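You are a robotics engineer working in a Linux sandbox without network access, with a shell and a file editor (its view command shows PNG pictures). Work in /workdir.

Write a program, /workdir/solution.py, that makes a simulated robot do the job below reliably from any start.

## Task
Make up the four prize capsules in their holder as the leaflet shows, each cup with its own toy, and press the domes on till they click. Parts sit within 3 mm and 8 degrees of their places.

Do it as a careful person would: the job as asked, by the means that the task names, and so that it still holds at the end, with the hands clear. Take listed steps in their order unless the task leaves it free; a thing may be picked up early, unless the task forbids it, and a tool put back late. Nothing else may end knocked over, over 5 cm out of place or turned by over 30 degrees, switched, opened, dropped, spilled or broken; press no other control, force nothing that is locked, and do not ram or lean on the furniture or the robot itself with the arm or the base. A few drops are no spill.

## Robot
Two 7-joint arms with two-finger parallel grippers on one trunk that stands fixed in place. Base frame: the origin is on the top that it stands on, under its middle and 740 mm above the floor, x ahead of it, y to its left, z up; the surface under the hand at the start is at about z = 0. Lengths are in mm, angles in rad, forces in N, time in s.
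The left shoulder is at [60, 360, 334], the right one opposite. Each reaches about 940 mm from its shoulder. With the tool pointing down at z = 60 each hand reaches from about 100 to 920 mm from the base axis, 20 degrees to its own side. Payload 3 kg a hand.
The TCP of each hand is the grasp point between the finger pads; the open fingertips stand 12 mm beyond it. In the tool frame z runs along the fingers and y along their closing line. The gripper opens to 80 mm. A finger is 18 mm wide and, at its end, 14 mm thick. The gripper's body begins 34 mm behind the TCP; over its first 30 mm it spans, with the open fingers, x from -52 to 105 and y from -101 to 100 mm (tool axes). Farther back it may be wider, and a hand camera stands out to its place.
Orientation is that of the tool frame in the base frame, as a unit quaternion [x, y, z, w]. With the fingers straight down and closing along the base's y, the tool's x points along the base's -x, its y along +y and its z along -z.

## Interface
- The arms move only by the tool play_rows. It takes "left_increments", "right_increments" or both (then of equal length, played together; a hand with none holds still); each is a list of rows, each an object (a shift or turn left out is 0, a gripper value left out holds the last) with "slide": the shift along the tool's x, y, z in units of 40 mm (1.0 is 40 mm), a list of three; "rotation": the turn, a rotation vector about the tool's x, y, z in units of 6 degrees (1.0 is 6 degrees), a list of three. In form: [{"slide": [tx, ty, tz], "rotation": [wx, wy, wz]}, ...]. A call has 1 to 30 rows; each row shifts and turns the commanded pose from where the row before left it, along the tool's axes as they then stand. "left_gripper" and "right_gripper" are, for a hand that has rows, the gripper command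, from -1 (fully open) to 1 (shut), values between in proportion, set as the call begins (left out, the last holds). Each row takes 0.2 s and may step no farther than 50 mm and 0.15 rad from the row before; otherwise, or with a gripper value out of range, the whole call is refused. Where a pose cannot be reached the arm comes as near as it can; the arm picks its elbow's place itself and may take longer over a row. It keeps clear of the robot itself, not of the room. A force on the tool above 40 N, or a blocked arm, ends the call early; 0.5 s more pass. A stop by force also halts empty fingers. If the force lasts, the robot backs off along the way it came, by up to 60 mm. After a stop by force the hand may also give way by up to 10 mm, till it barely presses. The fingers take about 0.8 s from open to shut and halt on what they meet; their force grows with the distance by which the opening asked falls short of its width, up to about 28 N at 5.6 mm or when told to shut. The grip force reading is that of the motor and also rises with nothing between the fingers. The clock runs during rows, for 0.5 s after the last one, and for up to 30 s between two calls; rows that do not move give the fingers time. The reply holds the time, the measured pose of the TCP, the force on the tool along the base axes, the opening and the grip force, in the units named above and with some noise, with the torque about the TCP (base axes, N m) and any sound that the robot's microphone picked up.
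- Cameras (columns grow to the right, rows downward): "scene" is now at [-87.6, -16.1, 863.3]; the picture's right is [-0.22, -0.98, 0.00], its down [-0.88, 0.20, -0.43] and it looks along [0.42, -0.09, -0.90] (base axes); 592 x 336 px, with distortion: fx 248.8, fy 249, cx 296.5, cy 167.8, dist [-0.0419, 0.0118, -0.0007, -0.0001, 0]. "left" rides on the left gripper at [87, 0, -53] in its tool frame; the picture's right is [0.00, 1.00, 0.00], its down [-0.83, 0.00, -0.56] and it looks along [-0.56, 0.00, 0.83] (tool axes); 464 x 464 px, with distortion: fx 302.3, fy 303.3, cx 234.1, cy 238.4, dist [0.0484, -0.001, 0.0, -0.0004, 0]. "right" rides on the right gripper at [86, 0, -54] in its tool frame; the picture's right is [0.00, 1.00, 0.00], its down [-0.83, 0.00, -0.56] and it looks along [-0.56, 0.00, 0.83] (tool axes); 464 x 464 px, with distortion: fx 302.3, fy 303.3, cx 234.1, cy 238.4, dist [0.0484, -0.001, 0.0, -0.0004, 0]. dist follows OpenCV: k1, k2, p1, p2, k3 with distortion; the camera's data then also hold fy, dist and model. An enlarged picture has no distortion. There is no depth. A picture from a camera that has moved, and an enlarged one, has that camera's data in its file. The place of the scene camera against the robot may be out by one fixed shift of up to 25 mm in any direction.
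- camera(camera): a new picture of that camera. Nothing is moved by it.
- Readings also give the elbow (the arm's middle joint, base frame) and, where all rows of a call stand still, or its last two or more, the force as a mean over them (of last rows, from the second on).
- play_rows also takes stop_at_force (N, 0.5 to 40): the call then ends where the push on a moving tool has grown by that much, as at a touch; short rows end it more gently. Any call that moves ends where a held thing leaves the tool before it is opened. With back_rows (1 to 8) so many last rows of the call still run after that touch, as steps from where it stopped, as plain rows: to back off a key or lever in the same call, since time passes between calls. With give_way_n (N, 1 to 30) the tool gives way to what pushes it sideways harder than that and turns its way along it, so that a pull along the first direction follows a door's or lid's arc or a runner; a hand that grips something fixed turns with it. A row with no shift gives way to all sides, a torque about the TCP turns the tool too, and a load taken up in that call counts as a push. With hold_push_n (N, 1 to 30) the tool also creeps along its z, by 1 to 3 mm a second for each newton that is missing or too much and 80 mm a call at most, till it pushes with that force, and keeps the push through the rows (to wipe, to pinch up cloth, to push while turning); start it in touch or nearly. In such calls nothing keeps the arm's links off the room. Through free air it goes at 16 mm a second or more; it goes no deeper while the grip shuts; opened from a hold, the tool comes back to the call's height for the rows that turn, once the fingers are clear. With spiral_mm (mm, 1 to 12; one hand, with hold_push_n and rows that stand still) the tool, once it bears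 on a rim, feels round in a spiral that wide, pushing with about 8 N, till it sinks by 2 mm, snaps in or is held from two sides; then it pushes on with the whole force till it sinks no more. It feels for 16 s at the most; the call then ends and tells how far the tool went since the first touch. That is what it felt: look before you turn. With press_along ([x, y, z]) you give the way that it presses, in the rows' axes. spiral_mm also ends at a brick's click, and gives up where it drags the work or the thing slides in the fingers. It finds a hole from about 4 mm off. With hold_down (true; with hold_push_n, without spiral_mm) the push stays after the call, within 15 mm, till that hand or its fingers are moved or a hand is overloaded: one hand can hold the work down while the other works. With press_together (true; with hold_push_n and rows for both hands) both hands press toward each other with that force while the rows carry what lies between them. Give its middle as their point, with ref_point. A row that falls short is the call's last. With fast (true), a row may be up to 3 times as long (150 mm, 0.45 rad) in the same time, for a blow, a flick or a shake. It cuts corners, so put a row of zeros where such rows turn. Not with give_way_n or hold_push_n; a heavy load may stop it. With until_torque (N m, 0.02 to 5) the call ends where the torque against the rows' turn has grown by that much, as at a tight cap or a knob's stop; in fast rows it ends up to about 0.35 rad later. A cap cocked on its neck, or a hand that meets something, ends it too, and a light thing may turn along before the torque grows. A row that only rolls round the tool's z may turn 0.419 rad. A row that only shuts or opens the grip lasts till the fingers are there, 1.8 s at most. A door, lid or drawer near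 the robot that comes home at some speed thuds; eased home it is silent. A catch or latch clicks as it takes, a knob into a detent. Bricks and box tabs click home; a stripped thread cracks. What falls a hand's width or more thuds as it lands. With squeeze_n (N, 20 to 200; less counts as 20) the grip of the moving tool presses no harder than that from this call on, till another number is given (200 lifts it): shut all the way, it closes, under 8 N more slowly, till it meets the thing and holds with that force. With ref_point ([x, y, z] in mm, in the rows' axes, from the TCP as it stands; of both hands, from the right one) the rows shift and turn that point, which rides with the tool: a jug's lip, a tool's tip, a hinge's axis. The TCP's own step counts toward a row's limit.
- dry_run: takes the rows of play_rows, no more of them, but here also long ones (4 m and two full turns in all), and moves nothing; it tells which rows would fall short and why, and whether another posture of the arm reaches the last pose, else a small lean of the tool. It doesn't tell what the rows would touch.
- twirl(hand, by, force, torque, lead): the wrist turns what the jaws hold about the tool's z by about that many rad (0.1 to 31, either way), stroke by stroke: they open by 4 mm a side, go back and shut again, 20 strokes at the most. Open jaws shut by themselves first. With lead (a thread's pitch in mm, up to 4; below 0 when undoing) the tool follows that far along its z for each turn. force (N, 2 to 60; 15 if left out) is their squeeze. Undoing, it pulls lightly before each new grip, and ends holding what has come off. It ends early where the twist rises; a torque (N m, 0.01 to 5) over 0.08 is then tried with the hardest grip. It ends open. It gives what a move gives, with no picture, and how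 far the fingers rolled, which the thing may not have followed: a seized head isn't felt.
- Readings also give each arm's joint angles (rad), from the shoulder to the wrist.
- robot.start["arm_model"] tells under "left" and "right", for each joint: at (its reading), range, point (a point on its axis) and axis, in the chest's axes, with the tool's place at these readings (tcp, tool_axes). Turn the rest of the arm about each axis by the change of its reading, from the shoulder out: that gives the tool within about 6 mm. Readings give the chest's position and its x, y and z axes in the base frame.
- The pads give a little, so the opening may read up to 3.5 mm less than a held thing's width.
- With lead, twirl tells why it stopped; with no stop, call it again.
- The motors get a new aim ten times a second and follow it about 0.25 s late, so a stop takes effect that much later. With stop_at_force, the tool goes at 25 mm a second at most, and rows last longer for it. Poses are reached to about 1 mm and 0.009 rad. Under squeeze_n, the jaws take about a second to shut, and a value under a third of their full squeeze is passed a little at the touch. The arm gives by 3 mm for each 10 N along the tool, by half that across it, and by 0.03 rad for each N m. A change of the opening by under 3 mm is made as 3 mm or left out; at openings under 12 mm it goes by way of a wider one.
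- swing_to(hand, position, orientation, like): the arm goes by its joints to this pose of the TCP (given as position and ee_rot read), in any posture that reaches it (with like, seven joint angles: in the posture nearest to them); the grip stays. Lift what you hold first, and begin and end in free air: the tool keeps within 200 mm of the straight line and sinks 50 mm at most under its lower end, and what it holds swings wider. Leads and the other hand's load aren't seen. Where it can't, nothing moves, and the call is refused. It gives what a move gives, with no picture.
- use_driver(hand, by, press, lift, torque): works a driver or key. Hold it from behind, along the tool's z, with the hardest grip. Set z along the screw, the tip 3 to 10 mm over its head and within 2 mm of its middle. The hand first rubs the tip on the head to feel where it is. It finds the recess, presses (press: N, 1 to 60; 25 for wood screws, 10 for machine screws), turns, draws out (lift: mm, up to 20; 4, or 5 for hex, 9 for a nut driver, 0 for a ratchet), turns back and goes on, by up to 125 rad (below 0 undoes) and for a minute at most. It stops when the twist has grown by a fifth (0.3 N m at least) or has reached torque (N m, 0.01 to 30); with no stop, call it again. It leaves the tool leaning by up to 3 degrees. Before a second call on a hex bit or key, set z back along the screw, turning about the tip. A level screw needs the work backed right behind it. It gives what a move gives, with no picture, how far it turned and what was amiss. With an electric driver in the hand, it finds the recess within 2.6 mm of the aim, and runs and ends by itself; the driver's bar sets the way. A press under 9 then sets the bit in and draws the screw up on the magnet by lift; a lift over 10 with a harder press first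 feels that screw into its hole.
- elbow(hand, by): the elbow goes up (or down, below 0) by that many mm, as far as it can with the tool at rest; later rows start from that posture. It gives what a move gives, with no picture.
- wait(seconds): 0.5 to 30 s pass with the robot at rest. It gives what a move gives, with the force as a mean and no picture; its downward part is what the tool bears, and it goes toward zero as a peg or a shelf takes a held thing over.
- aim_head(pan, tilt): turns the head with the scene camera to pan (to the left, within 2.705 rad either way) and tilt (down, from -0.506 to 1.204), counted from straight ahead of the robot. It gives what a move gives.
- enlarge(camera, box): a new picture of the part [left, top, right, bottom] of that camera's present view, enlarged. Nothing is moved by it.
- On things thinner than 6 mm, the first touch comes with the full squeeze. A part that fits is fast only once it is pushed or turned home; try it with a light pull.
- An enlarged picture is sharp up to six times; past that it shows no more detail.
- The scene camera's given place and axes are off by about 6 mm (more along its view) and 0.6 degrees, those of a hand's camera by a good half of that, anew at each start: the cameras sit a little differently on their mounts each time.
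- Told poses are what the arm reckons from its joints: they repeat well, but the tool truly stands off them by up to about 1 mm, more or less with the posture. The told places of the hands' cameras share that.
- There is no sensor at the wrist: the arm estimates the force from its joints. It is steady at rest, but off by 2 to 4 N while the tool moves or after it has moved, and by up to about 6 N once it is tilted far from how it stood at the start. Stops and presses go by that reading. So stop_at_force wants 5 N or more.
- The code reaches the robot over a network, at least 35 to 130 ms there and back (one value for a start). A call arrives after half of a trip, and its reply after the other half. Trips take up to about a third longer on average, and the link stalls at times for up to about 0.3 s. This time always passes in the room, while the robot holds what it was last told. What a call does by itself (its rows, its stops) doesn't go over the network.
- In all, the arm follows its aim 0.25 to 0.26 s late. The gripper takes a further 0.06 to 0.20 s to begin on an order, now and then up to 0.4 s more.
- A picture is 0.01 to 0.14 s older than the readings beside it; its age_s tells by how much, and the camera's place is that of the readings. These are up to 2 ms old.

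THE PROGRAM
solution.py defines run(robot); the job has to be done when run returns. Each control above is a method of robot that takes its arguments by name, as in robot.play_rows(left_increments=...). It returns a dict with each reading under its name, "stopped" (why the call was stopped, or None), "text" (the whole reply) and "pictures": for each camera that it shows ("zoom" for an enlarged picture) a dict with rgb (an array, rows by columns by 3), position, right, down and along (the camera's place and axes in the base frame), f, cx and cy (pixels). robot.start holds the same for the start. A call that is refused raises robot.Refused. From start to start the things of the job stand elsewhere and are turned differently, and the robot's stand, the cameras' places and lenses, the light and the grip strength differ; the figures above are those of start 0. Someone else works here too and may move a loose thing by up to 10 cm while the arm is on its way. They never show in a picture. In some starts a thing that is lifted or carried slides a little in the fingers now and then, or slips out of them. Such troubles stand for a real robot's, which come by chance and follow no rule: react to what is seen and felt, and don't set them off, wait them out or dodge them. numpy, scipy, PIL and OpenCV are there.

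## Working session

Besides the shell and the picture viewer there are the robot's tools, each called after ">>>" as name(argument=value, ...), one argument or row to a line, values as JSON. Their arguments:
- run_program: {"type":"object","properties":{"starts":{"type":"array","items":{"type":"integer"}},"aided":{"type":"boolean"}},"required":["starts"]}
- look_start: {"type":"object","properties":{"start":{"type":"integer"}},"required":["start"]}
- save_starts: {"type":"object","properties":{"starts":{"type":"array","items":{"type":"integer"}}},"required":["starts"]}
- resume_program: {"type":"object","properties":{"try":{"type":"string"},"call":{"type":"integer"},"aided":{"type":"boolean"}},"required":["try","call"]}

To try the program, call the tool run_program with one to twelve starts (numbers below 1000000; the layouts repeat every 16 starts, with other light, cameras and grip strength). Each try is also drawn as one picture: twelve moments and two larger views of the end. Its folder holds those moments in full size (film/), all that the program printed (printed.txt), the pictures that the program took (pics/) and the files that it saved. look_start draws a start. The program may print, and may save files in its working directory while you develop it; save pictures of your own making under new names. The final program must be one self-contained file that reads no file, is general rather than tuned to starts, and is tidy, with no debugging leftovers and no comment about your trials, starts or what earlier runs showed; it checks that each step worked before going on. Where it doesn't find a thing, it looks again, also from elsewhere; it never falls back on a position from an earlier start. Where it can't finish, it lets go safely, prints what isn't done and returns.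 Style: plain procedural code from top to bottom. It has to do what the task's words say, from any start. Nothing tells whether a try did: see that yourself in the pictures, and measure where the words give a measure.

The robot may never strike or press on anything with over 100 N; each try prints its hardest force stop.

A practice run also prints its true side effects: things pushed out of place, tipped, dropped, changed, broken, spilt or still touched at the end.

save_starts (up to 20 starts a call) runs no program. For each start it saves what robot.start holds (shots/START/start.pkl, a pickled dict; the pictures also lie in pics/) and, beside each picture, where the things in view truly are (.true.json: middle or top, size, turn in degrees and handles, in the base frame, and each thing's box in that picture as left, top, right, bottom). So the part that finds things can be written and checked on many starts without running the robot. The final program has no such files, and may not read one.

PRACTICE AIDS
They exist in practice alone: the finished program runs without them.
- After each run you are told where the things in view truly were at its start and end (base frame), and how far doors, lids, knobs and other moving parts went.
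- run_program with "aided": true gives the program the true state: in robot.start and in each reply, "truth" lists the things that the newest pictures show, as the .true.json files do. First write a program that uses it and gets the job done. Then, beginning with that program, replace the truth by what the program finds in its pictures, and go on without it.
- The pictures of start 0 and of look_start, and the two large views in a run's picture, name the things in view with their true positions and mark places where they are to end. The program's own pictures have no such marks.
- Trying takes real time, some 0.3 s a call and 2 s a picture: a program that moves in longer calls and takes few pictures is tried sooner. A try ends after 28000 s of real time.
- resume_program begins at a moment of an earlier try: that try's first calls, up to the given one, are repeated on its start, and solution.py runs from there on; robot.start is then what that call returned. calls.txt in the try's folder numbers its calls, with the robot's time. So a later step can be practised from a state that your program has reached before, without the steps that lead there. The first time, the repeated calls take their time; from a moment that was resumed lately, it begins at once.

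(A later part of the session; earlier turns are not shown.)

>>> resume_program(
  try="079_start1028",
  call=438,
  aided=true,
)

```text
start 1028: the program ran to its end; ended at 637 s after 3 calls; force stops 0; side effects: none; picture: runs/080_start1028/film.png
truly, at the start (base frame, mm): pink capsule cup middle [472.0, 117.0, 13.0], turned -42.0 degrees; orange capsule cup middle [429.0, -102.0, 13.0], turned 145.0 degrees; purple capsule cup middle [175.0, 261.0, 13.0], turned -96.0 degrees; clear capsule dome middle [439.0, -273.0, 16.0], turned 34.0 degrees; capsule leaflet middle [624.0, -154.0, 133.0], turned -96.0 degrees
truly, at the end (base frame, mm): pink capsule cup middle [340.0, -11.0, 25.0], turned -117.0 degrees; blue capsule cup middle [340.0, -90.0, 25.0], turned -135.0 degrees; orange capsule cup middle [340.0, -170.0, 25.0], turned 160.0 degrees; toy chick middle [340.0, -171.0, 32.0], turned -90.0 degrees; purple capsule cup middle [340.0, -250.0, 25.0], turned -180.0 degrees; toy frog middle [340.0, -249.0, 31.0], turned -92.0 degrees; clear capsule dome middle [340.0, -170.0, 50.0], turned 2.0 degrees; clear capsule dome middle [340.0, -90.0, 50.0], turned 34.0 degrees; clear capsule dome middle [340.0, -250.0, 50.0], turned -90.0 degrees; capsule leaflet middle [624.0, -154.0, 133.0], turned -96.0 degrees
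{'name': 'pink capsule cup', 'centre': [340.0, -11.0, 25.0], 'size': [52.0, 52.0, 26.0], 'yaw': -117.0, 'tilt': 0, 'foot_top_z': [12.0, 38.0]}
{'name': 'blue capsule cup', 'centre': [340.0, -90.0, 25.0], 'size': [52.0, 52.0, 26.0], 'yaw': -135.0, 'tilt': 0, 'foot_top_z': [12.0, 38.0]}
{'name': 'orange capsule cup', 'centre': [340.0, -170.0, 25.0], 'size': [52.0, 52.0, 26.0], 'yaw': 160.0, 'tilt': 0, 'foot_top_z': [12.0, 38.0]}
{'name': 'toy chick', 'centre': [340.0, -171.0, 32.0], 'size': [26.0, 26.0, 32.0], 'yaw': -90.0, 'tilt': 0, 'foot_top_z': [16.0, 48.0]}
{'name': 'purple capsule cup', 'centre': [340.0, -250.0, 25.0], 'size': [52.0, 52.0, 26.0], 'yaw': -180.0, 'tilt': 0, 'foot_top_z': [12.0, 38.0]}
{'name': 'toy frog', 'centre': [340.0, -249.0, 31.0], 'size': [26.0, 26.0, 29.0], 'yaw': -92.0, 'tilt': 0, 'foot_top_z': [16.0, 45.0]}
{'name': 'clear capsule dome', 'centre': [340.0, -170.0, 50.0], 'size': [53.0, 53.0, 32.0], 'yaw': 2.0, 'tilt': 0, 'foot_top_z': [34.0, 66.0]}
{'name': 'clear capsule dome', 'centre': [340.0, -90.0, 50.0], 'size': [53.0, 53.0, 32.0], 'yaw': 34.0, 'tilt': 0, 'foot_top_z': [34.0, 66.0]}
{'name': 'clear capsule dome', 'centre': [340.0, -250.0, 50.0], 'size': [53.0, 53.0, 32.0], 'yaw': -90.0, 'tilt': 0, 'foot_top_z': [34.0, 66.0]}
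{'name': 'capsule leaflet', 'centre': [624.0, -154.0, 133.0], 'size': [420.0, 193.0, 265.0], 'yaw': -96.0, 'tilt': 0, 'foot_top_z': [0.0, 265.0]}
```

```bash
cd /workdir && cat > solution.py <<'E'
import numpy as np
from scipy.spatial.transform import Rotation


def run(robot):
    readings = robot.wait(seconds=0.5)
    hand = min(("left", "right"), key=lambda h: readings[h + "_position"][2])
    axes = Rotation.from_quat(readings[hand + "_ee_rot"]).as_matrix()
    for shift in ([0, 0, 60], [0, 160, 0], [0, 80, 0]):
        robot.play_rows(**{hand + "_increments": [{"slide": (np.array(shift) @ axes / 400).tolist()}] * 10})
        for thing in robot.camera(camera=hand).get("truth", []):
            print(thing["name"], thing["centre"], thing["yaw"], thing["tilt"])
        print()
E
```

```text
(no output)
```

>>> resume_program(
  try="079_start1028",
  call=438,
  aided=true,
)

```text
start 1028: the program ran to its end; ended at 642 s after 7 calls; force stops 0; side effects: none; picture: runs/081_start1028/film.png
truly, at the start (base frame, mm): pink capsule cup middle [472.0, 117.0, 13.0], turned -42.0 degrees; orange capsule cup middle [429.0, -102.0, 13.0], turned 145.0 degrees; purple capsule cup middle [175.0, 261.0, 13.0], turned -96.0 degrees; clear capsule dome middle [439.0, -273.0, 16.0], turned 34.0 degrees; capsule leaflet middle [624.0, -154.0, 133.0], turned -96.0 degrees
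truly, at the end (base frame, mm): pink capsule cup middle [340.0, -11.0, 25.0], turned -117.0 degrees; toy doll middle [341.0, -11.0, 32.0], turned -90.0 degrees; blue capsule cup middle [340.0, -90.0, 25.0], turned -135.0 degrees; toy cat middle [340.0, -89.0, 34.0], turned -90.0 degrees; orange capsule cup middle [340.0, -170.0, 25.0], turned 160.0 degrees; toy chick middle [340.0, -171.0, 32.0], turned -90.0 degrees; purple capsule cup middle [340.0, -250.0, 25.0], turned -180.0 degrees; toy frog middle [340.0, -249.0, 31.0], turned -92.0 degrees; clear capsule dome middle [340.0, -170.0, 50.0], turned 2.0 degrees; clear capsule dome middle [340.0, -90.0, 50.0], turned 34.0 degrees; clear capsule dome middle [340.0, -11.0, 50.0], turned -123.0 degrees; clear capsule dome middle [340.0, -250.0, 50.0], turned -90.0 degrees; capsule leaflet middle [624.0, -154.0, 133.0], turned -96.0 degrees
blue capsule cup [340.0, -90.0, 25.0] -135.0 0
orange capsule cup [340.0, -170.0, 25.0] 160.0 0
toy chick [340.0, -171.0, 32.0] -90.0 0
purple capsule cup [340.0, -250.0, 25.0] -180.0 0
toy frog [340.0, -249.0, 31.0] -92.0 0
clear capsule dome [340.0, -170.0, 50.0] 2.0 0
clear capsule dome [340.0, -90.0, 50.0] 34.0 0
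clear capsule dome [340.0, -250.0, 50.0] -90.0 0
capsule leaflet [624.0, -154.0, 133.0] -96.0 0

pink capsule cup [340.0, -11.0, 25.0] -117.0 0
toy doll [341.0, -11.0, 32.0] -90.0 0
blue capsule cup [340.0, -90.0, 25.0] -135.0 0
toy cat [340.0, -89.0, 34.0] -90.0 0
orange capsule cup [340.0, -170.0, 25.0] 160.0 0
toy chick [340.0, -171.0, 32.0] -90.0 0
purple capsule cup [340.0, -250.0, 25.0] -180.0 0
toy frog [340.0, -249.0, 31.0] -92.0 0
clear capsule dome [340.0, -170.0, 50.0] 2.0 0
clear capsule dome [340.0, -90.0, 50.0] 34.0 0
clear capsule dome [340.0, -11.0, 50.0] -123.0 0
clear capsule dome [340.0, -250.0, 50.0] -90.0 0
capsule leaflet [624.0, -154.0, 133.0] -96.0 0

pink capsule cup [340.0, -11.0, 25.0] -117.0 0
toy doll [341.0, -11.0, 32.0] -90.0 0
blue capsule cup [340.0, -90.0, 25.0] -135.0 0
toy cat [340.0, -89.0, 34.0] -90.0 0
orange capsule cup [340.0, -170.0, 25.0] 160.0 0
toy chick [340.0, -171.0, 32.0] -90.0 0
purple capsule cup [340.0, -250.0, 25.0] -180.0 0
toy frog [340.0, -249.0, 31.0] -92.0 0
clear capsule dome [340.0, -170.0, 50.0] 2.0 0
clear capsule dome [340.0, -90.0, 50.0] 34.0 0
clear capsule dome [340.0, -11.0, 50.0] -123.0 0
clear capsule dome [340.0, -250.0, 50.0] -90.0 0
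capsule leaflet [624.0, -154.0, 133.0] -96.0 0
```

```bash
cd /workdir && cp final_079.py solution.py && cmp solution.py runs/079_start1028/solution.py && cmp solution.py runs/079_start1018/solution.py && echo "identical to the tested program" && python3 -c "import ast;ast.parse(open('solution.py').read())" && wc -l solution.py && grep -nE "truth|open\(|imwrite|pickle" solution.py; head -20 solution.py
```

```text
identical to the tested program
1786 solution.py
"""Make up four prize capsules in their holder as the leaflet shows.

The head camera, or a hand's where there is no head, finds the parts and reads the leaflet. Each hand's
camera is calibrated on the holder and then measures every part before the grip, in the grip and in its place.
Lengths are in mm and angles in rad, in the base frame unless a name says otherwise.
"""
from collections import namedtuple
from itertools import permutations, product

import cv2
import numpy as np
from scipy import ndimage
from scipy.optimize import least_squares, linear_sum_assignment
from scipy.spatial.transform import Rotation

HANDS = ("left", "right")
UP = np.array([0.0, 0.0, 1.0])
TURNS = np.radians(np.arange(-180, 180, 15))
LEANS = ((0.15, 2), (0.3, 3), (0.42, 4), (0.54, 5), (0.42, 10), (0.42, 16))    # with how far the TCP stays short
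TIP = 12.0                  # the fingertips stand this far beyond the TCP
```

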